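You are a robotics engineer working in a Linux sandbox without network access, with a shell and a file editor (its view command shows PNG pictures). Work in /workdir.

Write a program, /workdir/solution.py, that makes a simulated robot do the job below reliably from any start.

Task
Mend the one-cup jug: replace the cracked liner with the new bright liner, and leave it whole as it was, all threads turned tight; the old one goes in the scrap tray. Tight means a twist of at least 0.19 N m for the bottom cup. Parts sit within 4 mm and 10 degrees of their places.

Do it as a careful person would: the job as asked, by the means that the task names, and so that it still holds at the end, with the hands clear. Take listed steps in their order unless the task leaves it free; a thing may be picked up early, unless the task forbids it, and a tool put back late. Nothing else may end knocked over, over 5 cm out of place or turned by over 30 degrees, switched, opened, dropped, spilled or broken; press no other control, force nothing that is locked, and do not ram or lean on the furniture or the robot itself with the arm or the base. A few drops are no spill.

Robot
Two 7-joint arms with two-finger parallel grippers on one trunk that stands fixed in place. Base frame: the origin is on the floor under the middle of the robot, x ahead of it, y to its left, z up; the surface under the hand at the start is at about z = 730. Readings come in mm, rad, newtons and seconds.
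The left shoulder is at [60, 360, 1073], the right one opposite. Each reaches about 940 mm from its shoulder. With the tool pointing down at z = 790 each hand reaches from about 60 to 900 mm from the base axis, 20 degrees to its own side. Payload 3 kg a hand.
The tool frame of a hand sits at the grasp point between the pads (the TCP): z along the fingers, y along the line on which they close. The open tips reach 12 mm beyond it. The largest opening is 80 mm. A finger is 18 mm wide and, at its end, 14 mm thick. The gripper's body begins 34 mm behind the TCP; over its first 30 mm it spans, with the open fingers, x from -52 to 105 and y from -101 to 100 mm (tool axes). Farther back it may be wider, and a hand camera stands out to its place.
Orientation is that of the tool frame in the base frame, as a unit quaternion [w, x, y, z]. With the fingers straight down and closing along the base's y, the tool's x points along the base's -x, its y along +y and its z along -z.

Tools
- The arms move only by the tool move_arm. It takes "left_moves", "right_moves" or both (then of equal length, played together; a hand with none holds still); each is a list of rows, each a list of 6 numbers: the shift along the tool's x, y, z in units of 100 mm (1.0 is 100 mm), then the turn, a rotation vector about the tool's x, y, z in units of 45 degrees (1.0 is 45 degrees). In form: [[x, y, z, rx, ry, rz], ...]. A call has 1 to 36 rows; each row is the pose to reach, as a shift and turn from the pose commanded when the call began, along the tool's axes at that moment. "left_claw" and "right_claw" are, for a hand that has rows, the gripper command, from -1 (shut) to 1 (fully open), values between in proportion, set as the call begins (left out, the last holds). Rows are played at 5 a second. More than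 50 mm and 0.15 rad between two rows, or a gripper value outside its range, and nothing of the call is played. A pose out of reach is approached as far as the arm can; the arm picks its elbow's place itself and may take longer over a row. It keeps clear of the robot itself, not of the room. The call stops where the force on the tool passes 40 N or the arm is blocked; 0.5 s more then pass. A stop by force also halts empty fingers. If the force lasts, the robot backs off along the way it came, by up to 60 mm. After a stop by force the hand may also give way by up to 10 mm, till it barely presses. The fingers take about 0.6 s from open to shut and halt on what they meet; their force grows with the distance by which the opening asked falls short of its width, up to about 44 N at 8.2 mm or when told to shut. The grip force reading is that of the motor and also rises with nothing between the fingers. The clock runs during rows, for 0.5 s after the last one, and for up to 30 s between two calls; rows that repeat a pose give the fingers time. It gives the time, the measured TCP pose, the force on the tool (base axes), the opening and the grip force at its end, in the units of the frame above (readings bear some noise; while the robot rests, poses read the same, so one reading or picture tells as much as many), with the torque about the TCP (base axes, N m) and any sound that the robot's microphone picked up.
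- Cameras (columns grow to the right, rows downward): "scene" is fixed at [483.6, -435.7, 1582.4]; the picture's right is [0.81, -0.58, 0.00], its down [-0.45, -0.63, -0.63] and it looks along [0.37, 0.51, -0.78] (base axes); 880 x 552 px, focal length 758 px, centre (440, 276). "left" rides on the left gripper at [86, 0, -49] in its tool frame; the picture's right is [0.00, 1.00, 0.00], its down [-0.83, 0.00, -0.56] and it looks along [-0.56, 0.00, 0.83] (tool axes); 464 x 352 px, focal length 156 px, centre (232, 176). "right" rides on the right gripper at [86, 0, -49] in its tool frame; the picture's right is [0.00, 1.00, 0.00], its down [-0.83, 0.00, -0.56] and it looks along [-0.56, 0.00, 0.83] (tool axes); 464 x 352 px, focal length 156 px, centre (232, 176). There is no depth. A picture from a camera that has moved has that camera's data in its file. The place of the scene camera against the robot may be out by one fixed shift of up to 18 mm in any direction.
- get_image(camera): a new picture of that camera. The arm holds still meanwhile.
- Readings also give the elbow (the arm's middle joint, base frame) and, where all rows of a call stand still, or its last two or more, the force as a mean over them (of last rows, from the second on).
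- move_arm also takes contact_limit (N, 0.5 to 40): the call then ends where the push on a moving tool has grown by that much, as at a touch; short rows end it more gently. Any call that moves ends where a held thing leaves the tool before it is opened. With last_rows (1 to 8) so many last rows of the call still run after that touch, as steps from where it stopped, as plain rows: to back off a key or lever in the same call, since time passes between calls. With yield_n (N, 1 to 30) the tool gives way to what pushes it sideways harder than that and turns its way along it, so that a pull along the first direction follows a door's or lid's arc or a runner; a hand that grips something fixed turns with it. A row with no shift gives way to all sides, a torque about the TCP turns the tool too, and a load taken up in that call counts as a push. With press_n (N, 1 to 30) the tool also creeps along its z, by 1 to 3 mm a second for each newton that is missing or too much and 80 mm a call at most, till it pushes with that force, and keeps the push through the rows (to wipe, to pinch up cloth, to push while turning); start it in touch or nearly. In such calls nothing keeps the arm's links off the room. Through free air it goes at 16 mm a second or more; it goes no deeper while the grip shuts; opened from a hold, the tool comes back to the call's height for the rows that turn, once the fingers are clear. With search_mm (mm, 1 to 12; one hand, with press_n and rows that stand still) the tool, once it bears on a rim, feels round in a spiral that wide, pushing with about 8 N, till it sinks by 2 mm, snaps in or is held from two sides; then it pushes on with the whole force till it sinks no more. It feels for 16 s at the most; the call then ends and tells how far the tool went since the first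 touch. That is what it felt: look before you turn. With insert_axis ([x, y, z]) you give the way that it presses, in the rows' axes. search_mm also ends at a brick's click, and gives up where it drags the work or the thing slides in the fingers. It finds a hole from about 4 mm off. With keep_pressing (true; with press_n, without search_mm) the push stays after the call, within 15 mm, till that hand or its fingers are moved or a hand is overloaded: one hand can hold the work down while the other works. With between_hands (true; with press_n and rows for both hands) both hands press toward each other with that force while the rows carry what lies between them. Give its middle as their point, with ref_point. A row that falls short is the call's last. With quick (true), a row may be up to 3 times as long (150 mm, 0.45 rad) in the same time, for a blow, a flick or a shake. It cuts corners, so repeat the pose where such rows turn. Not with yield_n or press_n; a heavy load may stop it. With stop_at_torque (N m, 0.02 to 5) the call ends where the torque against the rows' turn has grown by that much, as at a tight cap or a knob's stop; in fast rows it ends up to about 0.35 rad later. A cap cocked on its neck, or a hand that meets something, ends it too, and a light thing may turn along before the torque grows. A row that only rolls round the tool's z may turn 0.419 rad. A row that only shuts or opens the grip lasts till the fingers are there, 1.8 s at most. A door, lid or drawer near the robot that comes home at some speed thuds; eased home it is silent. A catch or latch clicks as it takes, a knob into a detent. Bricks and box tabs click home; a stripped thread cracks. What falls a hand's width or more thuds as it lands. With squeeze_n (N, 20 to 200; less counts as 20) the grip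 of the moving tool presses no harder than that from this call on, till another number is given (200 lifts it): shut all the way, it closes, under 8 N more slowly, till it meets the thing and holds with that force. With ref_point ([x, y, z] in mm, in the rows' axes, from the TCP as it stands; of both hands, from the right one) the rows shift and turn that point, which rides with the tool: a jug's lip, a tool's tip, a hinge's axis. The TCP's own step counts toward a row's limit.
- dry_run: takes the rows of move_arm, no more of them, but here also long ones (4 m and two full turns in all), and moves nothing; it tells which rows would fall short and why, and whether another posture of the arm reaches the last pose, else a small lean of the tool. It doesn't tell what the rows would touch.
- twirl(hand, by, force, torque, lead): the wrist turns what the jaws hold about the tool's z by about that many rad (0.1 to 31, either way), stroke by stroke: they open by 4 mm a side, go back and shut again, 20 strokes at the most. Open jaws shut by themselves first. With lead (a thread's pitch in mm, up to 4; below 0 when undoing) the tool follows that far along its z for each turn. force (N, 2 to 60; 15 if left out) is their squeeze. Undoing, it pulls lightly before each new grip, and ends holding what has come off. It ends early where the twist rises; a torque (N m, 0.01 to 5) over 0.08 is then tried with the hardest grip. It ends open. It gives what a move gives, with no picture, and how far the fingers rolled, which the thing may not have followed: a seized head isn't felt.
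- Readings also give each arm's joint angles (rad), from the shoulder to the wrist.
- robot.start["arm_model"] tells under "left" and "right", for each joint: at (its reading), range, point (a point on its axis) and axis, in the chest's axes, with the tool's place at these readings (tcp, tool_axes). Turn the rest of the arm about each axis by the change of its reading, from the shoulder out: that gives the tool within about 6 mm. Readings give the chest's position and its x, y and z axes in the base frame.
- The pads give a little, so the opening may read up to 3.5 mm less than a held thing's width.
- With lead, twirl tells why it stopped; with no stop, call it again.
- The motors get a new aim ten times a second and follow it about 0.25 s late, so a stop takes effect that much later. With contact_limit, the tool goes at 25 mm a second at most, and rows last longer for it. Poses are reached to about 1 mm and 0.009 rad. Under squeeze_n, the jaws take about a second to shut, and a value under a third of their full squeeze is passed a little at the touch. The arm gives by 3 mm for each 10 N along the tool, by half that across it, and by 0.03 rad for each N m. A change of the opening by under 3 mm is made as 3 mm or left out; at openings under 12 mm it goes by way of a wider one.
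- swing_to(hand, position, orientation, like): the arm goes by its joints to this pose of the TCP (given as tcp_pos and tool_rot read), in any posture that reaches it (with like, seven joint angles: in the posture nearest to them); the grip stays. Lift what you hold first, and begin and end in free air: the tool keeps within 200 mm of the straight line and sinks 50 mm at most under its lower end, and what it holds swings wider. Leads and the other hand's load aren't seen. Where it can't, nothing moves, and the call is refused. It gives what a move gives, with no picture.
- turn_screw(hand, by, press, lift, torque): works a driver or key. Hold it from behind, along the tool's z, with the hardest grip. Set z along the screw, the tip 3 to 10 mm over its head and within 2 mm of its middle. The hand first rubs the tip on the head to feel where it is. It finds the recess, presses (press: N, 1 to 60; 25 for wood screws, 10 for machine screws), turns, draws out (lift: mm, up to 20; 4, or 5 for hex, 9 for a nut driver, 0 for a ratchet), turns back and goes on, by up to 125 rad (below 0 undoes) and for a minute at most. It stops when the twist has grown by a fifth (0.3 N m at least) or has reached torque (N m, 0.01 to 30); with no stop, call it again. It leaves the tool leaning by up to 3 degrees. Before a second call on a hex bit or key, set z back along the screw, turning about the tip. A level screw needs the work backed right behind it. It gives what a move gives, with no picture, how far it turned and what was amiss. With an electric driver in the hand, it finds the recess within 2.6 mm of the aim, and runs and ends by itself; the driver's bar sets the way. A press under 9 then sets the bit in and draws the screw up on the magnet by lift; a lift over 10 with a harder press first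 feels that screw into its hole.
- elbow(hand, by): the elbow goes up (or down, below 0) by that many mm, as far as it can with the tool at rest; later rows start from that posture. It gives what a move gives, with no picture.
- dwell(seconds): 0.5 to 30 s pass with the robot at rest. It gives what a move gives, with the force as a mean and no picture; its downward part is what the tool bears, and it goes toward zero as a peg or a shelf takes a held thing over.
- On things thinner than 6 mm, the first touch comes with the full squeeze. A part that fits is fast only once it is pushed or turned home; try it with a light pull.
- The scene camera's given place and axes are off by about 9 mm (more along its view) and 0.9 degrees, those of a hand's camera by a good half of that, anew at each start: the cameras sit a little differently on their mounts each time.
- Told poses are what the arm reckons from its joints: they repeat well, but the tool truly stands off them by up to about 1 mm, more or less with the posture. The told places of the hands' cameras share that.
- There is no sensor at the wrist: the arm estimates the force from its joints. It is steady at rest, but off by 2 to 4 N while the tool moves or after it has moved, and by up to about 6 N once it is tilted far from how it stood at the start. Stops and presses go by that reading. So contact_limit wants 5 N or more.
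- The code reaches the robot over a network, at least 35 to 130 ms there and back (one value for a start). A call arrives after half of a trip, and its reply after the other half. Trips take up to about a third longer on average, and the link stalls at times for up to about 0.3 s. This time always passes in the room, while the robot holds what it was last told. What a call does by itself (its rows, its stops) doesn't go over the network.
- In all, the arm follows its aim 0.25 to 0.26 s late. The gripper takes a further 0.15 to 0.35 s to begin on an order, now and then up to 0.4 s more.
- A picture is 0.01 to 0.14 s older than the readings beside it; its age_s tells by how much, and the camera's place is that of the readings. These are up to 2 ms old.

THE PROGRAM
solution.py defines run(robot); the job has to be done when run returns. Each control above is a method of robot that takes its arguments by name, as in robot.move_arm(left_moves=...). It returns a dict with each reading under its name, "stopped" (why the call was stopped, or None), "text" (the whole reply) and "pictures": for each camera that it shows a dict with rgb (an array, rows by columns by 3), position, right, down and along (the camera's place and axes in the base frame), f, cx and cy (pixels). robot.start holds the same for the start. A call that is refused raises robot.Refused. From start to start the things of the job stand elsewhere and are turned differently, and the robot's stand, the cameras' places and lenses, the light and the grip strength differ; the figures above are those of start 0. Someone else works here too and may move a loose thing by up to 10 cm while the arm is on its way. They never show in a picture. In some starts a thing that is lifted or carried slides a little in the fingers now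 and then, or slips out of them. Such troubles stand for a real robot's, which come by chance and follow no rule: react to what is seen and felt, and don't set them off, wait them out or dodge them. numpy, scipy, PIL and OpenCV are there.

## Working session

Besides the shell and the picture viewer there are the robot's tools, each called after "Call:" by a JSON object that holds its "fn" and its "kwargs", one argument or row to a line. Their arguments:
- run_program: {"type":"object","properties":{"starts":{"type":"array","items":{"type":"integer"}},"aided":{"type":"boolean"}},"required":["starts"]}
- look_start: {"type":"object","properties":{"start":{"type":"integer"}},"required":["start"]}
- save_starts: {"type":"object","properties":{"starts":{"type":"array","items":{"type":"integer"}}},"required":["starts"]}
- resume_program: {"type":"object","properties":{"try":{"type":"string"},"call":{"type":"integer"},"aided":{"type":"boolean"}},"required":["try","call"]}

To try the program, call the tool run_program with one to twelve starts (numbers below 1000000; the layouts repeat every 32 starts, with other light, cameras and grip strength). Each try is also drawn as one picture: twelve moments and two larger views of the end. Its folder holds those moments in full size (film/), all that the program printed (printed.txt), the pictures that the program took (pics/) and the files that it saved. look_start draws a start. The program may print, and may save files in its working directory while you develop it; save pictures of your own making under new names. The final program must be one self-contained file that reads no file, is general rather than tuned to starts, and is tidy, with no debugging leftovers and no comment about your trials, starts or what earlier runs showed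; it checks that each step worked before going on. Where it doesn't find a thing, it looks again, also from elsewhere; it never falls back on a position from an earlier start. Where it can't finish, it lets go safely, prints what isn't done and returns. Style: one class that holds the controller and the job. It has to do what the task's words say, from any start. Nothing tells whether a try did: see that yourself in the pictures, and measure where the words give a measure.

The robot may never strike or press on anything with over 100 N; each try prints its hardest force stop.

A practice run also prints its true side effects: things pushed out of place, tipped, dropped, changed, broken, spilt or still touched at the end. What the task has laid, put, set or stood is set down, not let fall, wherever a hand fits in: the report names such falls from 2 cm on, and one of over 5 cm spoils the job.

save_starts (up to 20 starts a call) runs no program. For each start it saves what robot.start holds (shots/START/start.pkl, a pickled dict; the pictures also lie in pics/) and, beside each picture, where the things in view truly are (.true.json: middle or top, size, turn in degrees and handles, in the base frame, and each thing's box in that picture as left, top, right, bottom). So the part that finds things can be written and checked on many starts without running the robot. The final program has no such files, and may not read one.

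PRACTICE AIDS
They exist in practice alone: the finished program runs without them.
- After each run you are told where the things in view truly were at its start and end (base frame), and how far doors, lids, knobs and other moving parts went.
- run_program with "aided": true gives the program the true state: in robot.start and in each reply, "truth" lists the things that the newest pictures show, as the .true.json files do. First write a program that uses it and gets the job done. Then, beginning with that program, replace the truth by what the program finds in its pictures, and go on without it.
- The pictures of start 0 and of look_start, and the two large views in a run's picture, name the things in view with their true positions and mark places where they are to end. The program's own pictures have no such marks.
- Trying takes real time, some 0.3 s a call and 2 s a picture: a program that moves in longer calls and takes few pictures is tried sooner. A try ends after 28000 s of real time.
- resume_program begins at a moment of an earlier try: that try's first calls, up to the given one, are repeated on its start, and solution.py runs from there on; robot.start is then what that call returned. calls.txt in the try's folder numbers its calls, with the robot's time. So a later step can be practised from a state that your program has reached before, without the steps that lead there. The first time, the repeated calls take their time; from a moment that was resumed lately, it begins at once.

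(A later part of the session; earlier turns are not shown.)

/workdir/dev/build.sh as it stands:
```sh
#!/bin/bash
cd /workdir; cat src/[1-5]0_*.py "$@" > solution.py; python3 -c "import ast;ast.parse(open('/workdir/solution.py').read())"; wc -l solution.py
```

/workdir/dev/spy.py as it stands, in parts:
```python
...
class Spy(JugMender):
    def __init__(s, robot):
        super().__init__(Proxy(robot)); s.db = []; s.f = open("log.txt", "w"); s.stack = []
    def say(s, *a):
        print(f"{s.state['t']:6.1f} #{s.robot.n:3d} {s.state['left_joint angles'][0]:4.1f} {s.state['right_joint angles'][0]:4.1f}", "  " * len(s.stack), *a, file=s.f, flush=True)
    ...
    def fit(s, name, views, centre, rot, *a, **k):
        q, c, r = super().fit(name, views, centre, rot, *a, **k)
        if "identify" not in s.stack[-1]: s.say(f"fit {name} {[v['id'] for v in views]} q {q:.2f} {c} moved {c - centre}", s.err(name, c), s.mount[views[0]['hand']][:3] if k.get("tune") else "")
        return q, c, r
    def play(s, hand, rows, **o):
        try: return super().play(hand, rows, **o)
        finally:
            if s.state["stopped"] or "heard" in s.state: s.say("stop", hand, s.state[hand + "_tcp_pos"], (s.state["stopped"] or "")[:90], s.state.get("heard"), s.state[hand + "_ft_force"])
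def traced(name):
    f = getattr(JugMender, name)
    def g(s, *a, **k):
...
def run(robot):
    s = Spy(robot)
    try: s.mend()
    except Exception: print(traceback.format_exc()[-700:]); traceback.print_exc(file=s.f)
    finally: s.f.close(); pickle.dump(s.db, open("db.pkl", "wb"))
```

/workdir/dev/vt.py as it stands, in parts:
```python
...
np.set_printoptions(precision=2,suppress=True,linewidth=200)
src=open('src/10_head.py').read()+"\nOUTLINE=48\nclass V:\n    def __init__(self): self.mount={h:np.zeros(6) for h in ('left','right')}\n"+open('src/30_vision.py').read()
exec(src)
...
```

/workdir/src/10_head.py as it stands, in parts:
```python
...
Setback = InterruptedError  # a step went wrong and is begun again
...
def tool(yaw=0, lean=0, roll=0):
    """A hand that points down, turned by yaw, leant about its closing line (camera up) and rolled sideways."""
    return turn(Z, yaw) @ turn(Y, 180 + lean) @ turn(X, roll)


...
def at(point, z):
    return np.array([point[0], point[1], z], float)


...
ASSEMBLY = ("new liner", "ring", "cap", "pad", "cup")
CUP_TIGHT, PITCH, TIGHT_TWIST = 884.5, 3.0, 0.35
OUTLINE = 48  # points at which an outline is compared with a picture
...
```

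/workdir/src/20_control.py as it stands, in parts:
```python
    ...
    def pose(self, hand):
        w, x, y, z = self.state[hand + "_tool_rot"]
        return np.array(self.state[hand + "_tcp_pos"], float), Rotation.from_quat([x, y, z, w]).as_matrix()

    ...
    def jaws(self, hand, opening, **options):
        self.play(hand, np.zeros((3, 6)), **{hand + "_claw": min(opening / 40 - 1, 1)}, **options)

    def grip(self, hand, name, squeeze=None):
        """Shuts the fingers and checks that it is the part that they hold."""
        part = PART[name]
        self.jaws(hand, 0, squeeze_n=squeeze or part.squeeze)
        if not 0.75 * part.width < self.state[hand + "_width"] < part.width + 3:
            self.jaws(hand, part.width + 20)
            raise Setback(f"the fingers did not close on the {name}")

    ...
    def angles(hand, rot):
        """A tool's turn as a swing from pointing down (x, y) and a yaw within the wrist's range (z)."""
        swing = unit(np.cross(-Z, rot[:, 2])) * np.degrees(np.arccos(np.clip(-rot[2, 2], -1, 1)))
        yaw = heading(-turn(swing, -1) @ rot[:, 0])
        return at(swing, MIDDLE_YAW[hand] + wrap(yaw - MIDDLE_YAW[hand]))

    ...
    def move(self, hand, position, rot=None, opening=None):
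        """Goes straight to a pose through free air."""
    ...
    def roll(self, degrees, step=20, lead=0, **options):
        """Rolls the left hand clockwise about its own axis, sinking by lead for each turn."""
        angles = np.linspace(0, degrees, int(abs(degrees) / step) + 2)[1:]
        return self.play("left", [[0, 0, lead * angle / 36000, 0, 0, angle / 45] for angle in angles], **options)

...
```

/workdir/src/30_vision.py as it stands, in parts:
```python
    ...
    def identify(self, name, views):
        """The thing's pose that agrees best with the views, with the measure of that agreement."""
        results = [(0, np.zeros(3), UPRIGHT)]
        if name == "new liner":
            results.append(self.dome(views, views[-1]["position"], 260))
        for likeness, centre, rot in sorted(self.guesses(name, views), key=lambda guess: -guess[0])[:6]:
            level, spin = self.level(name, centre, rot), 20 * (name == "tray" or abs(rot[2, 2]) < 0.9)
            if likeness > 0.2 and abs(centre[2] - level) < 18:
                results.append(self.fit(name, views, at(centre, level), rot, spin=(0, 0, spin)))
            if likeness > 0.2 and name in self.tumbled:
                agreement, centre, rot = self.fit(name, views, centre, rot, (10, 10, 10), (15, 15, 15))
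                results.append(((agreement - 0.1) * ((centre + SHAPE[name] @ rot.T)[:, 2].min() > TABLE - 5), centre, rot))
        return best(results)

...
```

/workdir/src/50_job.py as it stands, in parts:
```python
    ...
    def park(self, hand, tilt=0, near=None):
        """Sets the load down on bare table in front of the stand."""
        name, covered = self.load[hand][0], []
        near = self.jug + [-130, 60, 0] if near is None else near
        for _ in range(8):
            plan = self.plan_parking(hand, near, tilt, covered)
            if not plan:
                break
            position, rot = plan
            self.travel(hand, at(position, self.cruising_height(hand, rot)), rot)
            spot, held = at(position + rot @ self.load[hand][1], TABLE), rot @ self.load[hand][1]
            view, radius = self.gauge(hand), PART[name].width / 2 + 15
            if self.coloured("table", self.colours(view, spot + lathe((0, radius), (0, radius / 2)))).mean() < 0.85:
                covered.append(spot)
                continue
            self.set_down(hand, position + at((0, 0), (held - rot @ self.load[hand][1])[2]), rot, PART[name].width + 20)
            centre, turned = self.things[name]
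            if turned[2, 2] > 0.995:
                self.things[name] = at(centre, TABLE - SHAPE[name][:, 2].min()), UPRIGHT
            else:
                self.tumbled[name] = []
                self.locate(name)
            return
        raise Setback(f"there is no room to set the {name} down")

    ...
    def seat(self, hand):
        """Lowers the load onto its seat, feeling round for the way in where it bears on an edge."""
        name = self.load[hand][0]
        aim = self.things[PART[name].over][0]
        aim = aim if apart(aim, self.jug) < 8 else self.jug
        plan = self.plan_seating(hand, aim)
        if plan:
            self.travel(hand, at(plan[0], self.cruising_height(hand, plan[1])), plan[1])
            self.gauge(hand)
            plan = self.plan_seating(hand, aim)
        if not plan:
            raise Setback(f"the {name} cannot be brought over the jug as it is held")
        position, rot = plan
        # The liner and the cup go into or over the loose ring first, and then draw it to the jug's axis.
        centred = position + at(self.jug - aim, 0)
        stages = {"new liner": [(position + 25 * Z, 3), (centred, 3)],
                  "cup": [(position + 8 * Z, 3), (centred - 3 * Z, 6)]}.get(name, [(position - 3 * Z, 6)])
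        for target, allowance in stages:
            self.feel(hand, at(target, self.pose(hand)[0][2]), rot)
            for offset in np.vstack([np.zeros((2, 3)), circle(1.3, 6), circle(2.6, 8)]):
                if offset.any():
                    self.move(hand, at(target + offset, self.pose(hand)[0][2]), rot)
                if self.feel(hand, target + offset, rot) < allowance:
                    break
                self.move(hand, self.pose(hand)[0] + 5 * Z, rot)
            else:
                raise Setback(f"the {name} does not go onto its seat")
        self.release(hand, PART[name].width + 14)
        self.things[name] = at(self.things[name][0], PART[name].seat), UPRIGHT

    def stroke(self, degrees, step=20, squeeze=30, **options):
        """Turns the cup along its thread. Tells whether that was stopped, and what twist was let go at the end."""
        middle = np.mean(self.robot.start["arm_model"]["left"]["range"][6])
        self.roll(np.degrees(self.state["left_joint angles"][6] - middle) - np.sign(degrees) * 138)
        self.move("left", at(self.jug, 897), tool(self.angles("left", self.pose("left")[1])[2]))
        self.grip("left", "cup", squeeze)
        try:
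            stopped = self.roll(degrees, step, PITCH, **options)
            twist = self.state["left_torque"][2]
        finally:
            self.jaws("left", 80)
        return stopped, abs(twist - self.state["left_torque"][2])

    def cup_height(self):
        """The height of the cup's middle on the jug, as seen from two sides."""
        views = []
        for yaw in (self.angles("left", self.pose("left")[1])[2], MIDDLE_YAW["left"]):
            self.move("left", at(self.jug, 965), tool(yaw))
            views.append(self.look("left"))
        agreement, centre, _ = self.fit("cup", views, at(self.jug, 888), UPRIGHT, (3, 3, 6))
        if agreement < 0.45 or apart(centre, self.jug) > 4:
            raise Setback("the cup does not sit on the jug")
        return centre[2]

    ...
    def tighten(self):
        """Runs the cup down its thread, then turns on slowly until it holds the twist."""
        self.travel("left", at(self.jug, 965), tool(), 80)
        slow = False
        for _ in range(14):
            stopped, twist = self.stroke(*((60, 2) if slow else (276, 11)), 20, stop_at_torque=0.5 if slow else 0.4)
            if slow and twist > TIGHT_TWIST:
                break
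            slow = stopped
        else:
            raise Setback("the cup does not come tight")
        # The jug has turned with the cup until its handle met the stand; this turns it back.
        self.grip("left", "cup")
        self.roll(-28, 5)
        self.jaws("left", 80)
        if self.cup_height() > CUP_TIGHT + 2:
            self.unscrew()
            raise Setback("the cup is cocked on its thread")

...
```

```bash
cd /workdir; head -150 runs/035_start4/log.txt | cut -c1-185 | grep -v "> gauge\|> set_down\|> park"
```

```text
   0.0 #  0  0.0  0.3  > find_jug
   0.0 #  0  0.0  0.3    > locate cup
   6.9 #  5  0.3  0.2      identify cup [0, 1] q 0.46 [763.7 128.5 884.5] axis [0. 0. 1.] err [ 5.7 -1.5 -0.5] truetilt 0
   6.9 #  5  0.3  0.2    > calibrate left cup
  19.0 # 14  0.0  0.2      fit cup [2, 3, 4, 5] q 0.88 [757.2 130.5 884.5] moved [-6.5  2.1  0. ] err [-0.8  0.5 -0.5] truetilt 0 [  1.4  -3.9 -11.3]
  19.0 # 14  0.0  0.2  > find_tray
  19.0 # 14  0.0  0.2    > locate tray
  29.6 # 20 -0.3  0.4      identify tray [6, 7] q 0.87 [ 705.5 -103.8  747.5] axis [0. 0. 1.] err [4.5 1.2 0.5] truetilt 0
  29.6 # 20 -0.3  0.4    > calibrate right tray
  41.9 # 29 -0.3  0.1      fit tray [8, 9, 10, 11] q 0.88 [ 701.  -105.3  747.5] moved [-4.5 -1.5  0. ] err [-0.  -0.3  0.5] truetilt 0 [ 0.8 -1.7 -2.2]
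  41.9 # 29 -0.3  0.1  > unscrew
  56.6 # 35 -0.3 -0.2      grip left cup [756.9, 130.2, 896.6] w 65.3
  61.5 # 37  0.2 -0.2    stroke -276 (False, 0.01999999999999999) [757.0, 130.3, 898.7] q7 1.546
  67.9 # 40 -0.3 -0.2      grip left cup [757.1, 131.2, 897.0] w 65.3
  72.9 # 42  0.2 -0.2    stroke -276 (False, 0.07) [757.3, 131.2, 899.1] q7 1.628
  80.2 # 45 -0.3 -0.2      grip left cup [757.5, 130.6, 896.9] w 65.3
  85.2 # 47  0.2 -0.2    stroke -276 (False, 0.1) [757.5, 131.1, 899.4] q7 1.609
  92.1 # 50 -0.3 -0.2      grip left cup [757.1, 130.0, 896.4] w 65.3
  97.1 # 52  0.2 -0.2    stroke -276 (False, 0.009999999999999981) [757.4, 130.4, 899.0] q7 1.618
 102.9 # 56 -0.1 -0.2      fit cup [12, 13] q 0.88 [756.4 130.  892. ] moved [-0.8 -0.6  4. ] err [-0.6 -0.   0. ] truetilt 0 
 102.9 # 56 -0.1 -0.2    cup_height 892.0122937357411
 102.9 # 56 -0.1 -0.2  > find_liner
 102.9 # 56 -0.1 -0.2    > locate new liner
 108.3 # 61 -0.2 -0.2      identify new liner [14, 15] q 0.53 [690.8 275.6 799. ] axis [0. 0. 1.] err [-1.2 -0.4  0. ] truetilt 0
 108.3 # 61 -0.2 -0.2  > take_off cup
 108.3 # 61 -0.2 -0.2    > pick cup
 108.3 # 62 -0.2 -0.2      plan_grip left cup (array([757.2, 130.5, 903. ]), array([ 0., -0.,  0.]))
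 110.8 # 64  0.0 -0.2        fit cup [16] q 0.69 [755.8 130.  892. ] moved [-1.4 -0.6  0. ] err [-1.2 -0.   0. ] truetilt 0 
 110.8 # 64  0.0 -0.2      confirm left cup True
 114.8 # 66  0.1 -0.2      feel left [756.2, 130.4, 903.5] above 0.5
 116.8 # 67  0.1 -0.2      grip left cup [756.4, 130.2, 903.4] w 65.0
 118.2 # 70  0.0 -0.2      plan_parking left (array([607.8, 190.5, 776.1]), array([ 0., -0.,  0.]))
 122.2 # 73 -0.2 -0.2        fit cup [18] q 0.67 [607.2 191.3 958.3] moved [0.  0.  2.6] err [-1.8  0.3  2.3] truetilt 0 
 127.6 # 75 -0.0 -0.2          stop left [608.9, 190.1, 775.7] stopped in row 10 (left hand): the force on the tool changed by as much as was asked; the  None [-2.5, 2.0, 1.3]
 127.6 # 75 -0.0 -0.2        feel left [608.9, 190.1, 775.7] above 6.2
 130.3 # 77 -0.1 -0.2  > take_off pad
 130.3 # 77 -0.1 -0.2    > pick pad
 130.3 # 78 -0.1 -0.2      plan_grip left pad (array([757.2, 130.5, 899. ]), array([ 0., -0.,  0.]))
 133.9 # 81  0.1 -0.2        fit pad [19] q 0.78 [757.1 131.  892. ] moved [-0.1  0.4  0. ] err [ 0.1 -0.   0. ] truetilt 0 
 133.9 # 81  0.1 -0.2      confirm left pad True
 137.1 # 83  0.1 -0.2      feel left [757.4, 131.8, 898.3] above -0.7
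 139.7 # 84  0.1 -0.2      grip left pad [757.4, 131.8, 898.3] w 36.0
 139.7 # 85  0.1 -0.2      plan_parking left (array([547.5, 115.5, 744.8]), array([ 0., -0.,  0.]))
 144.1 # 88 -0.0 -0.2        fit pad [20] q 0.83 [547.3 115.2 926.8] moved [0.  0.  1.4] err [-0.7  0.2  1.8] truetilt 1 
 149.6 # 90  0.1 -0.2          stop left [547.4, 115.1, 744.5] stopped in row 10 (left hand): the force on the tool changed by as much as was asked; the  None [-0.2, 1.6, 2.0]
 149.6 # 90  0.1 -0.2        feel left [547.4, 115.1, 744.5] above 5.1
 152.2 # 92  0.1 -0.2  > take_off cap
 152.2 # 92  0.1 -0.2    > pick cap
 152.2 # 93  0.1 -0.2      plan_grip left cap (array([757.2, 130.5, 897.5]), array([ 0., -0.,  0.]))
 156.6 # 96  0.0 -0.2        fit cap [21] q 0.95 [756.7 130.2 890. ] moved [-0.5 -0.3  0. ] err [-0.3  0.2  0. ] truetilt 0 
 156.6 # 96  0.0 -0.2      confirm left cap True
 159.6 # 98  0.0 -0.2      feel left [756.7, 130.3, 898.0] above 0.5
 162.0 # 99  0.0 -0.2      grip left cap [756.7, 130.3, 898.0] w 13.2
 162.0 #100  0.0 -0.2      plan_parking left (array([532.2, 220.5, 744.5]), array([ 0., -0.,  0.]))
 166.8 #103 -0.2 -0.2        fit cap [22] q 0.44 [532.2 220.8 913.1] moved [0.  0.  0.9] err [-0.8 -0.2  1.1] truetilt 0 
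 172.2 #105 -0.0 -0.2          stop left [531.5, 220.4, 744.4] stopped in row 11 (left hand): the force on the tool changed by as much as was asked; the  None [-1.1, 0.0, 1.6]
 172.2 #105 -0.0 -0.2        feel left [531.5, 220.4, 744.4] above 4.8
 174.8 #107 -0.1 -0.2  > scrap
 174.8 #107 -0.1 -0.2    > pick old liner left
 174.8 #108 -0.1 -0.2      plan_grip left old liner (array([757.2, 130.5, 885.5]), array([ 0., -0.,  0.]))
 179.2 #111  0.0 -0.2      confirm left old liner True
 182.2 #113  0.0 -0.2      feel left [757.8, 131.2, 885.3] above -0.2
 184.4 #114  0.0 -0.2      grip left old liner [757.7, 131.0, 885.2] w 43.9
 184.4 #114  0.0 -0.2    > hand_over
 202.6 #121  0.2  0.3      grip right old liner [519.8, -40.0, 990.2] w 45.9
 208.6 #125 -0.1  0.3    plan_scrapping right (array([ 701. , -105.3,  758. ]), array([ 0. , -0. , 75.6]))
 213.0 #127 -0.1  0.7      fit tray [24] q 0.49 [ 701.7 -104.8  747.5] moved [0.7 0.5 0. ] err [0.7 0.2 0.5] truetilt 0 
 213.0 #127 -0.1  0.7    confirm right tray True
 218.9 #129 -0.1  0.6        stop right [700.8, -105.1, 757.3] stopped in row 11 (right hand): the force on the tool changed by as much as was asked; the None [-0.4, -1.0, 3.4]
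 218.9 #129 -0.1  0.6      feel right [700.8, -105.1, 757.3] above 3.3
 221.8 #131 -0.1  0.6    > locate old liner
 232.0 #137  0.5  0.5      identify old liner [25, 26] q 0.56 [ 711.2 -113.2  759.9] axis [0.2 1.  0.2] err [ 1.2 -4.2  1.9] truetilt 90
 232.0 #137  0.5  0.5  > assemble
 232.0 #137  0.5  0.5    > refit new liner
 232.0 #137  0.5  0.5      > locate new liner
 237.9 #141 -0.1  0.5        identify new liner [27, 28] q 0.53 [690.1 275.5 799. ] axis [0. 0. 1.] err [-1.9 -0.5  0. ] truetilt 0
 237.9 #141 -0.1  0.5      > pick new liner
 237.9 #142 -0.1  0.5        plan_grip left new liner (array([690.1, 275.5, 852.5]), array([ 0., -0.,  0.]))
 241.3 #145 -0.2  0.5        confirm left new liner True
 244.7 #147 -0.1  0.5        feel left [691.1, 275.6, 851.7] above -0.8
 246.7 #148 -0.1  0.5        grip left new liner [691.1, 275.7, 851.8] w 46.2
 246.7 #148 -0.1  0.5      > seat left
 246.7 #149 -0.1  0.5        plan_seating left (array([757.2, 130.5, 885.5]), array([ 0., -0.,  0.]))
 251.9 #153  0.1  0.5        plan_seating left (array([757.2, 130.5, 885.5]), array([ 0., -0.,  0.]))
 253.2 #154  0.1  0.5        feel left [757.4, 130.0, 1017.7] above -0.2
 261.0 #155  0.1  0.5        feel left [756.9, 130.5, 911.0] above 0.5
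 262.0 #156  0.1  0.5        feel left [757.0, 130.7, 910.2] above -0.8
 264.8 #157  0.1  0.5        feel left [757.5, 130.6, 885.9] above 0.4
 268.7 #161  0.1  0.5      confirm left new liner True
 268.7 #161  0.1  0.5    seated new liner True
 269.8 #163  0.1  0.5        fit ring [32] q 0.66 [757.6 130.  867.5] moved [ 0.4 -0.5  0. ] err [-0.4  0.  -0.5] truetilt 0 
 269.8 #163  0.1  0.5      confirm left ring True
 269.8 #163  0.1  0.5    seated ring True
 269.8 #163  0.1  0.5    > refit cap
 269.8 #163  0.1  0.5      > pick cap
 269.8 #164  0.1  0.5        plan_grip left cap (array([531.5, 220.4, 743.9]), array([ 0., -0.,  0.]))
 274.2 #167 -0.0  0.5          fit cap [33] q 0.98 [531.9 220.1 736. ] moved [ 0.4 -0.3  0. ] err [-0.1  0.1  0. ] truetilt 0 
 274.2 #167 -0.0  0.5        confirm left cap True
 277.2 #169  0.0  0.5        feel left [531.9, 219.6, 744.0] above 0.1
 279.6 #170  0.0  0.5        grip left cap [531.9, 219.5, 744.2] w 13.2
 279.6 #170  0.0  0.5      > seat left
 279.6 #171  0.0  0.5        plan_seating left (array([757.5, 130. , 898.2]), array([ 0., -0.,  0.]))
 285.8 #174  0.1  0.5          fit cap [34] q 0.74 [757.9 129.7 912.8] moved [0.  0.  1.2] err [-0.1 -0.3  0.8] truetilt 0 
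 285.8 #175  0.1  0.5        plan_seating left (array([757.5, 130. , 897. ]), array([ 0., -0.,  0.]))
 287.1 #176  0.1  0.5        feel left [757.8, 129.8, 919.9] above 0.1
 290.4 #177  0.1  0.5          stop left [757.9, 129.3, 897.9] stopped in row 12 (left hand): the force on the tool changed by as much as was asked; the  None [-0.7, 0.9, 0.8]
 290.4 #177  0.1  0.5        feel left [757.9, 129.3, 897.9] above 3.9
 294.8 #181  0.1  0.5        fit cap [35] q 0.82 [757.4 129.5 890. ] moved [ 0.2 -1.1  0. ] err [-0.6  0.5  0. ] truetilt 0 
 294.8 #181  0.1  0.5      confirm left cap True
 294.8 #181  0.1  0.5    seated cap True
 294.8 #181  0.1  0.5    > refit pad
 294.8 #181  0.1  0.5      > pick pad
 294.8 #182  0.1  0.5        plan_grip left pad (array([547.1, 115.1, 745. ]), array([ 0., -0.,  0.]))
 299.4 #185  0.1  0.5          fit pad [36] q 0.89 [548.  114.9 738. ] moved [ 0.9 -0.1  0. ] err [ 0.  -0.1  0. ] truetilt 0 
 299.4 #185  0.1  0.5        confirm left pad True
 302.5 #187  0.2  0.5        feel left [548.0, 115.3, 745.3] above 0.3
 305.2 #188  0.1  0.5        grip left pad [548.5, 115.1, 745.4] w 36.0
 305.2 #188  0.1  0.5      > seat left
 305.2 #189  0.1  0.5        plan_seating left (array([757.9, 129.5, 899.4]), array([ 0., -0.,  0.]))
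 311.1 #192  0.1  0.5          fit pad [37] q 0.82 [757.4 128.7 928. ] moved [0.  0.  1.1] err [ 1.4 -0.3  1. ] truetilt 0 
 311.1 #193  0.1  0.5        plan_seating left (array([757.9, 129.5, 898.3]), array([ 0., -0.,  0.]))
 312.4 #194  0.1  0.5        feel left [758.0, 129.0, 934.1] above -0.2
 315.8 #195  0.1  0.5          stop left [758.5, 129.2, 908.8] stopped in row 14 (left hand): the force on the tool changed by as much as was asked; the  None [0.9, 0.5, 2.3]
 315.8 #195  0.1  0.5        feel left [758.5, 129.2, 908.8] above 13.5
 318.5 #197  0.1  0.5          stop left [758.0, 129.1, 908.6] stopped in row 5 (left hand): the force on the tool changed by as much as was asked; the c None [0.4, 0.0, 2.6]
 318.5 #197  0.1  0.5        feel left [758.0, 129.1, 908.6] above 13.3
 323.0 #200  0.1  0.5        feel left [760.1, 129.2, 898.7] above 3.4
 327.8 #204  0.1  0.5        fit pad [38] q 0.82 [759.1 129.2 892. ] moved [ 1.9 -1.4  0. ] err [0.1 0.2 0. ] truetilt 0 
 327.8 #204  0.1  0.5      confirm left pad True
 327.8 #204  0.1  0.5    seated pad True
 327.8 #204  0.1  0.5    > refit cup
 327.8 #204  0.1  0.5      > pick cup
 327.8 #205  0.1  0.5        plan_grip left cup (array([608.3, 190.1, 775.2]), array([ 0., -0.,  0.]))
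 331.5 #208 -0.0  0.5          fit cup [39] q 0.09 [594.7 182.7 764.2] moved [-13.7  -7.4   0. ] err [-12.3 -71.3   0.2] truetilt 0 
 331.5 #208 -0.0  0.5        ! confirm left cup InterruptedError('the cup is not where it was')
 331.5 #208 -0.0  0.5      ! pick cup InterruptedError('the cup is not where it was')
 331.5 #208 -0.0  0.5    ! refit cup InterruptedError('the cup is not where it was')
```

```bash
cd /workdir; grep -n "" runs/035_start4/log.txt | sed -n 175,275p | cut -c1-175 | grep -v "> gauge\|> set_down\|> park\|grip left" | sed 's/stopped in row/row/; s/(left hand): //'; for r in 1 2; do grep -B5 -m1 "fell short" runs/035_start$r/log.txt | cut -c1-150; done
```

```text
175: 374.0 #237  0.1  0.5        feel left [757.9, 130.2, 909.1] above 0.2
176: 375.8 #238  0.1  0.5          stop left [757.2, 131.1, 902.9] row 6 the force on the tool changed by as much as was asked; the c None [-1.3, -0.7,
177: 375.8 #238  0.1  0.5        feel left [757.2, 131.1, 902.9] above 5.1
178: 379.5 #242  0.1  0.5        fit cup [47] q 0.70 [756.6 131.4 892. ] moved [-0.6  0.8  0. ] err [-1.4  0.4  0. ] truetilt 0 
179: 379.5 #242  0.1  0.5      confirm left cup True
180: 379.5 #242  0.1  0.5    seated cup True
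181: 379.5 #242  0.1  0.5  > tighten
183: 393.1 #248 -0.3  0.5    stroke 276 (False, 0.010000000000000009) [757.2, 130.9, 894.8] q7 -2.946
185: 407.1 #253 -0.3  0.5    stroke 276 (False, 0.06) [757.3, 130.6, 894.8] q7 -3.178
187: 421.5 #258 -0.3  0.5    stroke 276 (False, 0.14) [757.3, 130.0, 894.9] q7 -3.196
189: 433.3 #262 -0.1  0.5      stop left [757.1, 130.5, 896.2] row 12 the torque grew by the amount asked; the commanded pose is  None [0.1, 0.0, 1.5]
190: 435.3 #263 -0.1  0.5    stroke 276 (True, 0.020000000000000018) [757.1, 130.4, 896.2] q7 -0.627
192: 441.8 #267  0.2  0.5      stop left [757.6, 130.0, 897.4] row 3 the torque grew by the amount asked; the commanded pose is n None [0.4, 0.5, 2.0]
193: 443.4 #268  0.2  0.5    stroke 60 (True, 0.03) [757.6, 129.8, 897.4] q7 1.421
195: 449.2 #272  0.2  0.5      stop left [758.1, 129.9, 897.2] row 4 the torque grew by the amount asked; the commanded pose is n None [0.7, -0.3, 1.9]
196: 450.6 #273  0.2  0.5    stroke 60 (True, 0.09) [758.2, 129.9, 897.2] q7 1.515
198: 455.8 #277  0.2  0.5      stop left [757.5, 131.0, 897.1] row 3 the torque grew by the amount asked; the commanded pose is n None [0.0, 1.7, 0.6]
199: 457.4 #278  0.2  0.5    stroke 60 (True, 0.0) [757.5, 130.9, 897.3] q7 1.593
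201: 462.5 #282  0.2  0.5      stop left [757.6, 130.4, 897.2] row 3 the torque grew by the amount asked; the commanded pose is n None [-0.5, 1.0, 2.5]
202: 463.9 #283  0.2  0.5    stroke 60 (True, 0.009999999999999995) [757.6, 130.4, 897.2] q7 1.592
204: 469.1 #287  0.2  0.5      stop left [757.0, 130.2, 897.3] row 3 the torque grew by the amount asked; the commanded pose is n None [1.1, 0.2, 1.5]
205: 470.8 #288  0.2  0.5    stroke 60 (True, 0.039999999999999994) [757.1, 130.2, 897.3] q7 1.6
207: 476.4 #292  0.2  0.5      stop left [758.6, 131.1, 897.2] row 4 the torque grew by the amount asked; the commanded pose is n None [-0.6, -1.3, 1.2
208: 478.0 #293  0.2  0.5    stroke 60 (True, 0.09999999999999998) [758.6, 131.1, 897.2] q7 1.538
210: 483.3 #297  0.2  0.5      stop left [757.7, 131.1, 897.3] row 3 the torque grew by the amount asked; the commanded pose is n None [0.8, 0.5, 0.8]
211: 484.9 #298  0.2  0.5    stroke 60 (True, 0.15) [757.7, 131.1, 897.4] q7 1.6
213: 490.3 #302  0.2  0.5      stop left [757.4, 130.2, 897.2] row 3 the torque grew by the amount asked; the commanded pose is n None [0.6, 1.5, 0.7]
214: 491.9 #303  0.2  0.5    stroke 60 (True, 0.0) [757.4, 130.2, 897.3] q7 1.606
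216: 497.2 #307  0.2  0.5      stop left [757.6, 129.9, 897.4] row 3 the torque grew by the amount asked; the commanded pose is n None [-1.3, 0.8, 2.1]
217: 498.6 #308  0.2  0.5    stroke 60 (True, 0.03) [757.6, 129.9, 897.5] q7 1.588
219: 505.3 #312  0.2  0.5      stop left [757.9, 131.3, 897.7] row 6 the torque grew by the amount asked; the commanded pose is n None [0.6, 0.3, 1.7]
220: 506.9 #313  0.2  0.5    stroke 60 (True, 0.01999999999999999) [757.9, 131.3, 897.8] q7 1.504
221: 506.9 #313  0.2  0.5  ! tighten InterruptedError('the cup does not come tight')
222: 506.9 #313  0.2  0.5  > recover
223: 506.9 #313  0.2  0.5    > locate tray
224: 516.1 #319  0.0  0.6      identify tray [48, 49] q 0.79 [ 700.8 -105.   747.5] axis [0. 0. 1.] err [-0.2 -0.   0.5] truetilt 0
225: 516.1 #319  0.0  0.6  > tighten
227: 529.9 #326  0.4  0.6      stop left [757.5, 131.0, 897.0] row 2 the torque grew by the amount asked; the commanded pose is n None [-0.1, 0.8, 1.9]
228: 531.5 #327  0.4  0.6    stroke 276 (True, 0.009999999999999995) [757.5, 130.9, 897.0] q7 1.449
230: 537.4 #331  0.4  0.6      stop left [757.3, 130.0, 897.0] row 7 the torque grew by the amount asked; the commanded pose is n None [1.0, 0.9, 1.1]
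231: 539.0 #332  0.4  0.6    stroke 60 (True, 0.08000000000000002) [757.4, 129.9, 897.0] q7 1.471
233: 544.2 #336  0.4  0.6      stop left [757.9, 130.3, 897.1] row 3 the torque grew by the amount asked; the commanded pose is n None [0.7, 1.1, 0.0]
234: 545.9 #337  0.4  0.6    stroke 60 (True, 0.0) [757.9, 130.3, 897.1] q7 1.585
236: 551.0 #341  0.4  0.6      stop left [757.9, 130.4, 896.9] row 3 the torque grew by the amount asked; the commanded pose is n None [-0.6, -0.1, 0.6
237: 552.4 #342  0.4  0.6    stroke 60 (True, 0.01999999999999999) [757.9, 130.4, 896.9] q7 1.607
239: 557.8 #346  0.4  0.6      stop left [757.1, 130.7, 897.1] row 3 the torque grew by the amount asked; the commanded pose is n None [0.0, 0.4, -0.8]
240: 559.4 #347  0.4  0.6    stroke 60 (True, 0.03999999999999998) [757.1, 130.6, 897.1] q7 1.602
242: 564.5 #351  0.4  0.6      stop left [757.3, 130.2, 897.2] row 3 the torque grew by the amount asked; the commanded pose is n None [0.0, 0.3, 1.4]
243: 566.1 #352  0.4  0.6    stroke 60 (True, 0.03) [757.3, 130.2, 897.2] q7 1.595
245: 571.6 #356  0.4  0.6      stop left [757.7, 130.4, 897.3] row 3 the torque grew by the amount asked; the commanded pose is n None [-0.6, 0.6, 0.4]
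246: 573.2 #357  0.4  0.6    stroke 60 (True, 0.04999999999999999) [757.7, 130.4, 897.3] q7 1.616
248: 578.6 #361  0.4  0.6      stop left [757.6, 130.1, 897.2] row 3 the torque grew by the amount asked; the commanded pose is n None [-0.3, 1.7, 1.8]
249: 580.3 #362  0.4  0.6    stroke 60 (True, 0.03) [757.6, 130.1, 897.2] q7 1.604
251: 585.4 #366  0.4  0.6      stop left [757.8, 130.5, 897.1] row 3 the torque grew by the amount asked; the commanded pose is n None [0.0, 2.6, 1.5]
252: 586.8 #367  0.4  0.6    stroke 60 (True, 0.04000000000000001) [757.8, 130.4, 897.2] q7 1.604
254: 592.0 #371  0.4  0.6      stop left [757.3, 129.8, 897.3] row 3 the torque grew by the amount asked; the commanded pose is n None [-0.3, 3.7, 1.6]
255: 593.6 #372  0.4  0.6    stroke 60 (True, 0.01999999999999999) [757.3, 129.7, 897.3] q7 1.597
257: 598.7 #376  0.4  0.6      stop left [757.5, 130.4, 897.4] row 3 the torque grew by the amount asked; the commanded pose is n None [-0.4, 2.1, 0.8]
258: 600.4 #377  0.4  0.6    stroke 60 (True, 0.0) [757.5, 130.4, 897.4] q7 1.607
260: 605.5 #381  0.4  0.6      stop left [757.7, 130.4, 897.1] row 3 the torque grew by the amount asked; the commanded pose is n None [0.7, 0.0, 0.4]
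261: 606.9 #382  0.4  0.6    stroke 60 (True, 0.03) [757.7, 130.3, 897.2] q7 1.604
263: 612.3 #386  0.4  0.6      stop left [758.3, 130.7, 897.1] row 3 the torque grew by the amount asked; the commanded pose is n None [-0.1, 0.8, 1.2]
264: 613.9 #387  0.4  0.6    stroke 60 (True, 0.019999999999999962) [758.3, 130.6, 897.2] q7 1.599
266: 619.1 #391  0.4  0.6      stop left [757.7, 129.8, 897.3] row 3 the torque grew by the amount asked; the commanded pose is n None [1.6, -0.7, 1.9]
267: 620.7 #392  0.4  0.6    stroke 60 (True, 0.04000000000000001) [757.7, 129.6, 897.5] q7 1.609
268: 620.7 #392  0.4  0.6  ! tighten InterruptedError('the cup does not come tight')
269: 620.7 #392  0.4  0.6  > recover
270: 620.7 #392  0.4  0.6    > locate tray
271: 630.0 #398  0.2  0.6      identify tray [50, 51] q 0.80 [ 701.2 -105.   747.5] axis [0. 0. 1.] err [0.2 0.  0.5] truetilt 0
272: 630.0 #398  0.2  0.6  > tighten
274: 643.9 #405  0.5  0.6      stop left [757.0, 130.7, 897.2] row 2 the torque grew by the amount asked; the commanded pose is n None [0.2, 1.1, 2.1]
275: 645.5 #406  0.5  0.6    stroke 276 (True, 0.12) [757.0, 130.9, 897.2] q7 1.508
1246.4 #856  2.9  0.9      stop left [710.1, 30.4, 897.0] stopped in row 3 (left hand): the torque grew by the amount asked; the commanded pose is n N
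1247.8 #857  2.9  0.9    stroke 60 (True, 0.009999999999999981) [710.2, 30.4, 897.0] q7 1.583
1247.8 #857  2.9  0.9  ! tighten InterruptedError('the cup does not come tight')
1247.8 #857  2.9  0.9  > recover
1247.8 #857  2.9  0.9    > locate tray
1249.1 #858  2.9  0.9    ! locate tray InterruptedError('the left hand fell short')
1504.5 #1080  2.9  1.0      stop left [757.6, 80.4, 897.4] stopped in row 3 (left hand): the torque grew by the amount asked; the commanded pose is n 
1506.0 #1081  2.9  1.0    stroke 60 (True, 0.02) [757.6, 80.5, 897.3] q7 1.607
1506.0 #1081  2.9  1.0  ! tighten InterruptedError('the cup does not come tight')
1506.0 #1081  2.9  1.0  > recover
1506.0 #1081  2.9  1.0    > locate tray
1507.4 #1082  2.9  1.0    ! locate tray InterruptedError('the left hand fell short')
```

```bash
cd /workdir; python3 - <<'E'
p='src/50_job.py'; s=open(p).read()
a=s.index("    def stroke"); b=s.index("    def cup_height")
s=s[:a]+'''    def stroke(self, degrees, step=20, squeeze=30, **options):
        """Turns the cup along its thread, from a new grip. Tells how many degrees the wrist got."""
        def wrist():
            return np.degrees(self.state["left_joint angles"][6] - np.mean(self.wrist_range))

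        self.roll(wrist() - np.sign(degrees) * 138)
        self.move("left", at(self.jug, 897), tool(self.angles("left", self.pose("left")[1])[2]))
        self.grip("left", "cup", squeeze)
        begin = wrist()
        try:
            self.roll(degrees, step, PITCH, **options)
        finally:
            self.jaws("left", 80)
        return abs(wrist() - begin)

'''+s[b:]
s=s.replace("np.mean(self.wrist_range)",'np.mean(self.robot.start["arm_model"]["left"]["range"][6])').replace('''        def wrist():
            return np.degrees(self.state["left_joint angles"][6] - np.mean(self.robot.start["arm_model"]["left"]["range"][6]))
''','''        def wrist():
            return np.degrees(self.state["left_joint angles"][6] - middle)

        middle = np.mean(self.robot.start["arm_model"]["left"]["range"][6])''').replace("range\"][6])\n        self.roll","range\"][6])\n        self.roll")
a=s.index("        slow = False\n"); b=s.index("        # The jug has turned")
s=s[:a]+'''        for _ in range(8):
            if (self.stroke(276, 11, 20, stop_at_torque=0.8 * TIGHT_TWIST) < 230
                    and any(self.stroke(60, 2, 20, stop_at_torque=TIGHT_TWIST) < 8 for _ in range(2))):
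                break
        else:
            raise Setback("the cup does not come tight")
'''+s[b:]
s=s.replace('''"cup": [(position + 8 * Z, 3), (centred - 3 * Z, 6)]}.get(name, [(position - 3 * Z, 6)])''','''"cup": [(position + 8 * Z, 3), (centred - 3 * Z, 8)]}.get(name, [(position - 3 * Z, 7.5)])''')
open(p,'w').write(s)
p='src/10_head.py'; s=open(p).read()
s=s.replace("884.5, 3.0, 0.35","884.5, 3.0, 0.5")
open(p,'w').write(s)
p='src/30_vision.py'; s=open(p).read()
s=s.replace('''                results.append(self.fit(name, views, at(centre, level), rot, spin=(0, 0, spin)))''','''                results.append(self.fit(name, views, at(centre, level), rot, (10, 10, unsure), (0, 0, spin)))''')
s=s.replace('''        results = [(0, np.zeros(3), UPRIGHT)]
''','''        results, unsure = [(0, np.zeros(3), UPRIGHT)], 0 if self.mount[views[0]["hand"]].any() else 8
''')
open(p,'w').write(s)
p='dev/spy.py'; s=open(p).read()
s=s.replace("s.stack = []\n","s.stack = []; s.setbacks = 7\n",1)
s=s.replace('''    finally: s.f.close()''','''    finally:
        t = s.robot.truth
        if t: print("rel yaw", t["bottom cup"]["yaw"] - t["one-cup jug"]["yaw"])
        s.f.close()''')
open(p,'w').write(s)
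E
sed -n '/def stroke/,/def cup_height/p' src/50_job.py; dev/build.sh dev/spy.py
```

```text
    def stroke(self, degrees, step=20, squeeze=30, **options):
        """Turns the cup along its thread, from a new grip. Tells how many degrees the wrist got."""
        def wrist():
            return np.degrees(self.state["left_joint angles"][6] - middle)

        middle = np.mean(self.robot.start["arm_model"]["left"]["range"][6])
        self.roll(wrist() - np.sign(degrees) * 138)
        self.move("left", at(self.jug, 897), tool(self.angles("left", self.pose("left")[1])[2]))
        self.grip("left", "cup", squeeze)
        begin = wrist()
        try:
            self.roll(degrees, step, PITCH, **options)
        finally:
            self.jaws("left", 80)
        return abs(wrist() - begin)

    def cup_height(self):
1053 solution.py
```

Call:
{"fn": "run_program", "kwargs": {
  "starts": [0,3,5,7,9,12,14,16,19,22,28,31],
  "aided": true
}}

```text
start 0: the program ran to its end; ended at 427 s after 259 calls; force stops 0; side effects: none; picture: runs/036_start0/film.png
truly, at the start (base frame, mm): one-cup jug middle [758.0, 59.0, 802.0], turned -90.0 degrees; bright liner middle [651.0, 187.0, 799.0], turned -21.0 degrees; bottom cup middle [758.0, 80.0, 885.0], turned -90.0 degrees; scrap top [793.0, -166.0, 734.0], turned -73.0 degrees
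truly, at the end (base frame, mm): one-cup jug middle [758.0, 59.0, 802.0], turned -90.0 degrees; bottom cup middle [758.0, 80.0, 885.0], turned 84.0 degrees; cracked liner middle [795.0, -165.0, 758.0], turned 18.0 degrees; scrap top [793.0, -166.0, 734.0], turned -73.0 degrees; pump bellows middle [708.0, 525.0, 744.0], turned -90.0 degrees
The jug is mended.
rel yaw 174.0

start 3: the program ran to its end; ended at 434 s after 278 calls; force stops 0; side effects: none; picture: runs/036_start3/film.png
truly, at the start (base frame, mm): one-cup jug middle [758.0, 60.0, 802.0], turned -90.0 degrees; bright liner middle [582.0, 145.0, 799.0], turned 23.0 degrees; bottom cup middle [758.0, 80.0, 885.0], turned -90.0 degrees; scrap top [826.0, -202.0, 734.0], turned -71.0 degrees; scrap tray middle [826.0, -202.0, 747.0], turned -71.0 degrees; pump bellows middle [708.0, 525.0, 744.0], turned -90.0 degrees
truly, at the end (base frame, mm): one-cup jug middle [759.0, 60.0, 802.0], turned -90.0 degrees; bottom cup middle [759.0, 80.0, 885.0], turned 84.0 degrees; cracked liner middle [842.0, -199.0, 757.0], turned 18.0 degrees; scrap top [821.0, -205.0, 734.0], turned -72.0 degrees; pump bellows middle [708.0, 525.0, 744.0], turned -90.0 degrees
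The jug is mended.
rel yaw 174.0

start 5: the program ran to its end; ended at 431 s after 270 calls; force stops 0; side effects: none; picture: runs/036_start5/film.png
truly, at the start (base frame, mm): one-cup jug middle [708.0, 10.0, 802.0], turned -90.0 degrees; bright liner middle [728.0, 177.0, 799.0], turned -113.0 degrees; bottom cup middle [708.0, 30.0, 885.0], turned -90.0 degrees; scrap top [793.0, -203.0, 734.0], turned -84.0 degrees; scrap tray middle [793.0, -203.0, 747.0], turned -84.0 degrees
truly, at the end (base frame, mm): one-cup jug middle [708.0, 9.0, 802.0], turned -89.0 degrees; bottom cup middle [708.0, 30.0, 885.0], turned 84.0 degrees; cracked liner middle [792.0, -203.0, 758.0], turned 5.0 degrees; scrap top [789.0, -204.0, 734.0], turned -84.0 degrees
The jug is mended.
rel yaw 173.0

start 7: the program ran to its end; ended at 480 s after 309 calls; force stops 0; side effects: none; picture: runs/036_start7/film.png
truly, at the start (base frame, mm): one-cup jug middle [758.0, 10.0, 802.0], turned -90.0 degrees; bright liner middle [788.0, 198.0, 799.0], turned -34.0 degrees; bottom cup middle [758.0, 30.0, 885.0], turned -90.0 degrees; scrap top [804.0, -252.0, 734.0], turned -120.0 degrees; pump bellows middle [708.0, 475.0, 744.0], turned -90.0 degrees; pump spring middle [783.0, 470.0, 743.0], turned -90.0 degrees; leaflet middle [1009.0, -8.0, 973.0], turned -90.0 degrees
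truly, at the end (base frame, mm): one-cup jug middle [759.0, 9.0, 802.0], turned -90.0 degrees; bottom cup middle [759.0, 30.0, 885.0], turned 87.0 degrees; cracked liner middle [796.0, -247.0, 758.0], turned 150.0 degrees; scrap top [804.0, -252.0, 734.0], turned -120.0 degrees; pump bellows middle [708.0, 475.0, 744.0], turned -90.0 degrees
Setback: something is in the way to the cap.
The jug is mended.
rel yaw 177.0

start 9: the program ran to its end; ended at 469 s after 310 calls; force stops 0; side effects: none; picture: runs/036_start9/film.png
truly, at the start (base frame, mm): one-cup jug middle [758.0, 60.0, 802.0], turned -90.0 degrees; bright liner middle [829.0, 299.0, 799.0], turned -83.0 degrees; bottom cup middle [758.0, 80.0, 885.0], turned -90.0 degrees; scrap top [647.0, -170.0, 734.0], turned -121.0 degrees; scrap tray middle [647.0, -170.0, 747.0], turned -121.0 degrees
truly, at the end (base frame, mm): one-cup jug middle [767.0, 62.0, 802.0], turned -64.0 degrees; bright liner middle [758.0, 80.0, 823.0], turned -84.0 degrees; centring ring middle [758.0, 80.0, 868.0], turned -56.0 degrees; pressure pad middle [758.0, 80.0, 892.0], turned -34.0 degrees; bottom cup middle [778.0, 453.0, 763.0], turned 100.0 degrees; cracked liner middle [648.0, -171.0, 758.0], turned -30.0 degrees; scrap top [647.0, -170.0, 734.0], turned -121.0 degrees; scrap tray middle [647.0, -170.0, 747.0], turned -121.0 degrees; pump bellows middle [708.0, 525.0, 744.0], turned -90.0 degrees
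Setback: the pad is not where it was.
Setback: the cup is not where it was.
Setback: the cup is not where it was.
Setback: the cup is not where it was.
Setback: the cup is not where it was.
Stopped: the cup is not where it was. Not done: put the jug together, tighten the cup.
rel yaw 164.0

start 12: the program ran to its end; ended at 515 s after 327 calls; force stops 0; side effects: none; picture: runs/036_start12/film.png
truly, at the start (base frame, mm): one-cup jug middle [758.0, 60.0, 802.0], turned -90.0 degrees; bright liner middle [861.0, -8.0, 799.0], turned 165.0 degrees; bottom cup middle [758.0, 80.0, 885.0], turned -90.0 degrees; scrap top [620.0, -156.0, 734.0], turned -72.0 degrees; scrap tray middle [620.0, -156.0, 747.0], turned -72.0 degrees; pump bellows middle [708.0, 525.0, 744.0], turned -90.0 degrees; pump spring middle [783.0, 520.0, 743.0], turned -90.0 degrees
truly, at the end (base frame, mm): one-cup jug middle [758.0, 59.0, 802.0], turned -90.0 degrees; bottom cup middle [758.0, 80.0, 885.0], turned 87.0 degrees; cracked liner middle [612.0, -158.0, 758.0], turned 19.0 degrees; scrap top [620.0, -156.0, 734.0], turned -72.0 degrees; scrap tray middle [620.0, -156.0, 747.0], turned -72.0 degrees
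The jug is mended.
rel yaw 177.0

start 14: the program ran to its end; ended at 443 s after 278 calls; force stops 0; side effects: none; picture: runs/036_start14/film.png
truly, at the start (base frame, mm): one-cup jug middle [758.0, 59.0, 802.0], turned -90.0 degrees; bright liner middle [841.0, 102.0, 799.0], turned -19.0 degrees; bottom cup middle [758.0, 80.0, 885.0], turned -90.0 degrees; scrap top [720.0, -194.0, 734.0], turned -74.0 degrees; scrap tray middle [720.0, -194.0, 747.0], turned -74.0 degrees
truly, at the end (base frame, mm): one-cup jug middle [759.0, 58.0, 802.0], turned -89.0 degrees; bottom cup middle [758.0, 79.0, 885.0], turned 87.0 degrees; cracked liner middle [712.0, -196.0, 758.0], turned 16.0 degrees; scrap top [720.0, -194.0, 734.0], turned -74.0 degrees; scrap tray middle [720.0, -194.0, 747.0], turned -74.0 degrees; pump bellows middle [708.0, 525.0, 744.0], turned -90.0 degrees
The jug is mended.
rel yaw 176.0

start 16: the program ran to its end; ended at 437 s after 270 calls; force stops 0; side effects: none; picture: runs/036_start16/film.png
truly, at the start (base frame, mm): one-cup jug middle [808.0, 110.0, 802.0], turned -90.0 degrees; bright liner middle [906.0, 242.0, 799.0], turned 45.0 degrees; bottom cup middle [808.0, 130.0, 885.0], turned -90.0 degrees; scrap top [773.0, -67.0, 734.0], turned -87.0 degrees; scrap tray middle [773.0, -67.0, 747.0], turned -87.0 degrees
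truly, at the end (base frame, mm): one-cup jug middle [809.0, 109.0, 802.0], turned -89.0 degrees; bottom cup middle [809.0, 129.0, 885.0], turned 90.0 degrees; cracked liner middle [781.0, -64.0, 758.0], turned 1.0 degrees; scrap top [773.0, -67.0, 734.0], turned -87.0 degrees
The jug is mended.
rel yaw 179.0

start 19: the program ran to its end; ended at 279 s after 178 calls; force stops 0; side effects: none; picture: runs/036_start19/film.png
truly, at the start (base frame, mm): one-cup jug middle [708.0, 9.0, 802.0], turned -90.0 degrees; bright liner middle [791.0, 33.0, 799.0], turned -41.0 degrees; bottom cup middle [708.0, 30.0, 885.0], turned -90.0 degrees; scrap top [585.0, -233.0, 734.0], turned -95.0 degrees; scrap tray middle [585.0, -233.0, 747.0], turned -95.0 degrees
truly, at the end (base frame, mm): one-cup jug middle [717.0, 12.0, 802.0], turned -62.0 degrees; bright liner middle [791.0, 33.0, 799.0], turned -41.0 degrees; centring ring middle [707.0, 31.0, 868.0], turned -61.0 degrees; tip cap middle [483.0, 60.0, 736.0], turned -62.0 degrees; pressure pad middle [618.0, 165.0, 738.0], turned -62.0 degrees; bottom cup middle [559.0, 89.0, 764.0], turned -66.0 degrees; cracked liner middle [578.0, -230.0, 758.0], turned -4.0 degrees; scrap top [585.0, -233.0, 734.0], turned -95.0 degrees; leaflet middle [965.0, -15.0, 973.0], turned -88.0 degrees; scrap tray middle [585.0, -233.0, 747.0], turned -95.0 degrees
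Setback: the left hand fell short.
Setback: the left hand fell short.
Setback: the left hand fell short.
Setback: the left hand fell short.
Setback: the left hand fell short.
Stopped: the left hand fell short. Not done: lay the old liner in the tray, put the jug together, tighten the cup.
The left hand is not clear: the left hand fell short.
rel yaw -4.0

start 22: the program ran to its end; ended at 452 s after 270 calls; force stops 0; side effects: none; picture: runs/036_start22/film.png
truly, at the start (base frame, mm): one-cup jug middle [708.0, 109.0, 802.0], turned -90.0 degrees; bright liner middle [743.0, 411.0, 799.0], turned 122.0 degrees; bottom cup middle [708.0, 130.0, 885.0], turned -90.0 degrees; scrap top [691.0, -89.0, 734.0], turned -122.0 degrees; scrap tray middle [691.0, -89.0, 747.0], turned -122.0 degrees; leaflet middle [972.0, 80.0, 973.0], turned -89.0 degrees
truly, at the end (base frame, mm): one-cup jug middle [709.0, 110.0, 802.0], turned -91.0 degrees; bottom cup middle [709.0, 131.0, 885.0], turned 85.0 degrees; cracked liner middle [685.0, -86.0, 758.0], turned -32.0 degrees
The jug is mended.
rel yaw 176.0

start 28: the program ran to its end; ended at 433 s after 284 calls; force stops 0; side effects: none; picture: runs/036_start28/film.png
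truly, at the start (base frame, mm): one-cup jug middle [758.0, 60.0, 802.0], turned -90.0 degrees; bright liner middle [855.0, 246.0, 799.0], turned 99.0 degrees; bottom cup middle [758.0, 80.0, 885.0], turned -90.0 degrees; scrap top [816.0, -189.0, 734.0], turned -105.0 degrees; pump bellows middle [708.0, 525.0, 744.0], turned -90.0 degrees; pump spring middle [783.0, 520.0, 743.0], turned -90.0 degrees
truly, at the end (base frame, mm): one-cup jug middle [759.0, 59.0, 802.0], turned -90.0 degrees; bottom cup middle [759.0, 79.0, 885.0], turned 85.0 degrees; cracked liner middle [822.0, -193.0, 758.0], turned -15.0 degrees; scrap top [811.0, -188.0, 734.0], turned -105.0 degrees; pump bellows middle [708.0, 525.0, 744.0], turned -90.0 degrees
Setback: the right hand fell short.
The jug is mended.
rel yaw 175.0

start 31: the program ran to its end; ended at 442 s after 298 calls; force stops 0; side effects: none; picture: runs/036_start31/film.png
truly, at the start (base frame, mm): one-cup jug middle [808.0, 110.0, 802.0], turned -90.0 degrees; bright liner middle [708.0, 73.0, 799.0], turned -150.0 degrees; bottom cup middle [808.0, 130.0, 885.0], turned -90.0 degrees; scrap top [814.0, -113.0, 734.0], turned -121.0 degrees; scrap tray middle [814.0, -113.0, 747.0], turned -121.0 degrees
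truly, at the end (base frame, mm): one-cup jug middle [816.0, 110.0, 802.0], turned -66.0 degrees; bright liner middle [808.0, 128.0, 823.0], turned -150.0 degrees; centring ring middle [809.0, 128.0, 868.0], turned -69.0 degrees; pressure pad middle [808.0, 128.0, 892.0], turned 11.0 degrees; bottom cup middle [887.0, 316.0, 767.0], turned -108.0 degrees; cracked liner middle [837.0, -128.0, 757.0], turned -30.0 degrees; scrap top [814.0, -113.0, 734.0], turned -121.0 degrees; scrap tray middle [814.0, -113.0, 747.0], turned -121.0 degrees; leaflet middle [1065.0, 91.0, 973.0], turned -89.0 degrees
Setback: the pad is not where it was.
Setback: the fingers did not close on the old liner.
Setback: the cup is not where it was.
Setback: the cup is not where it was.
Setback: the right hand fell short.
Stopped: the right hand fell short. Not done: put the jug together, tighten the cup.
The right hand is not clear: the right hand fell short.
rel yaw -42.0
```

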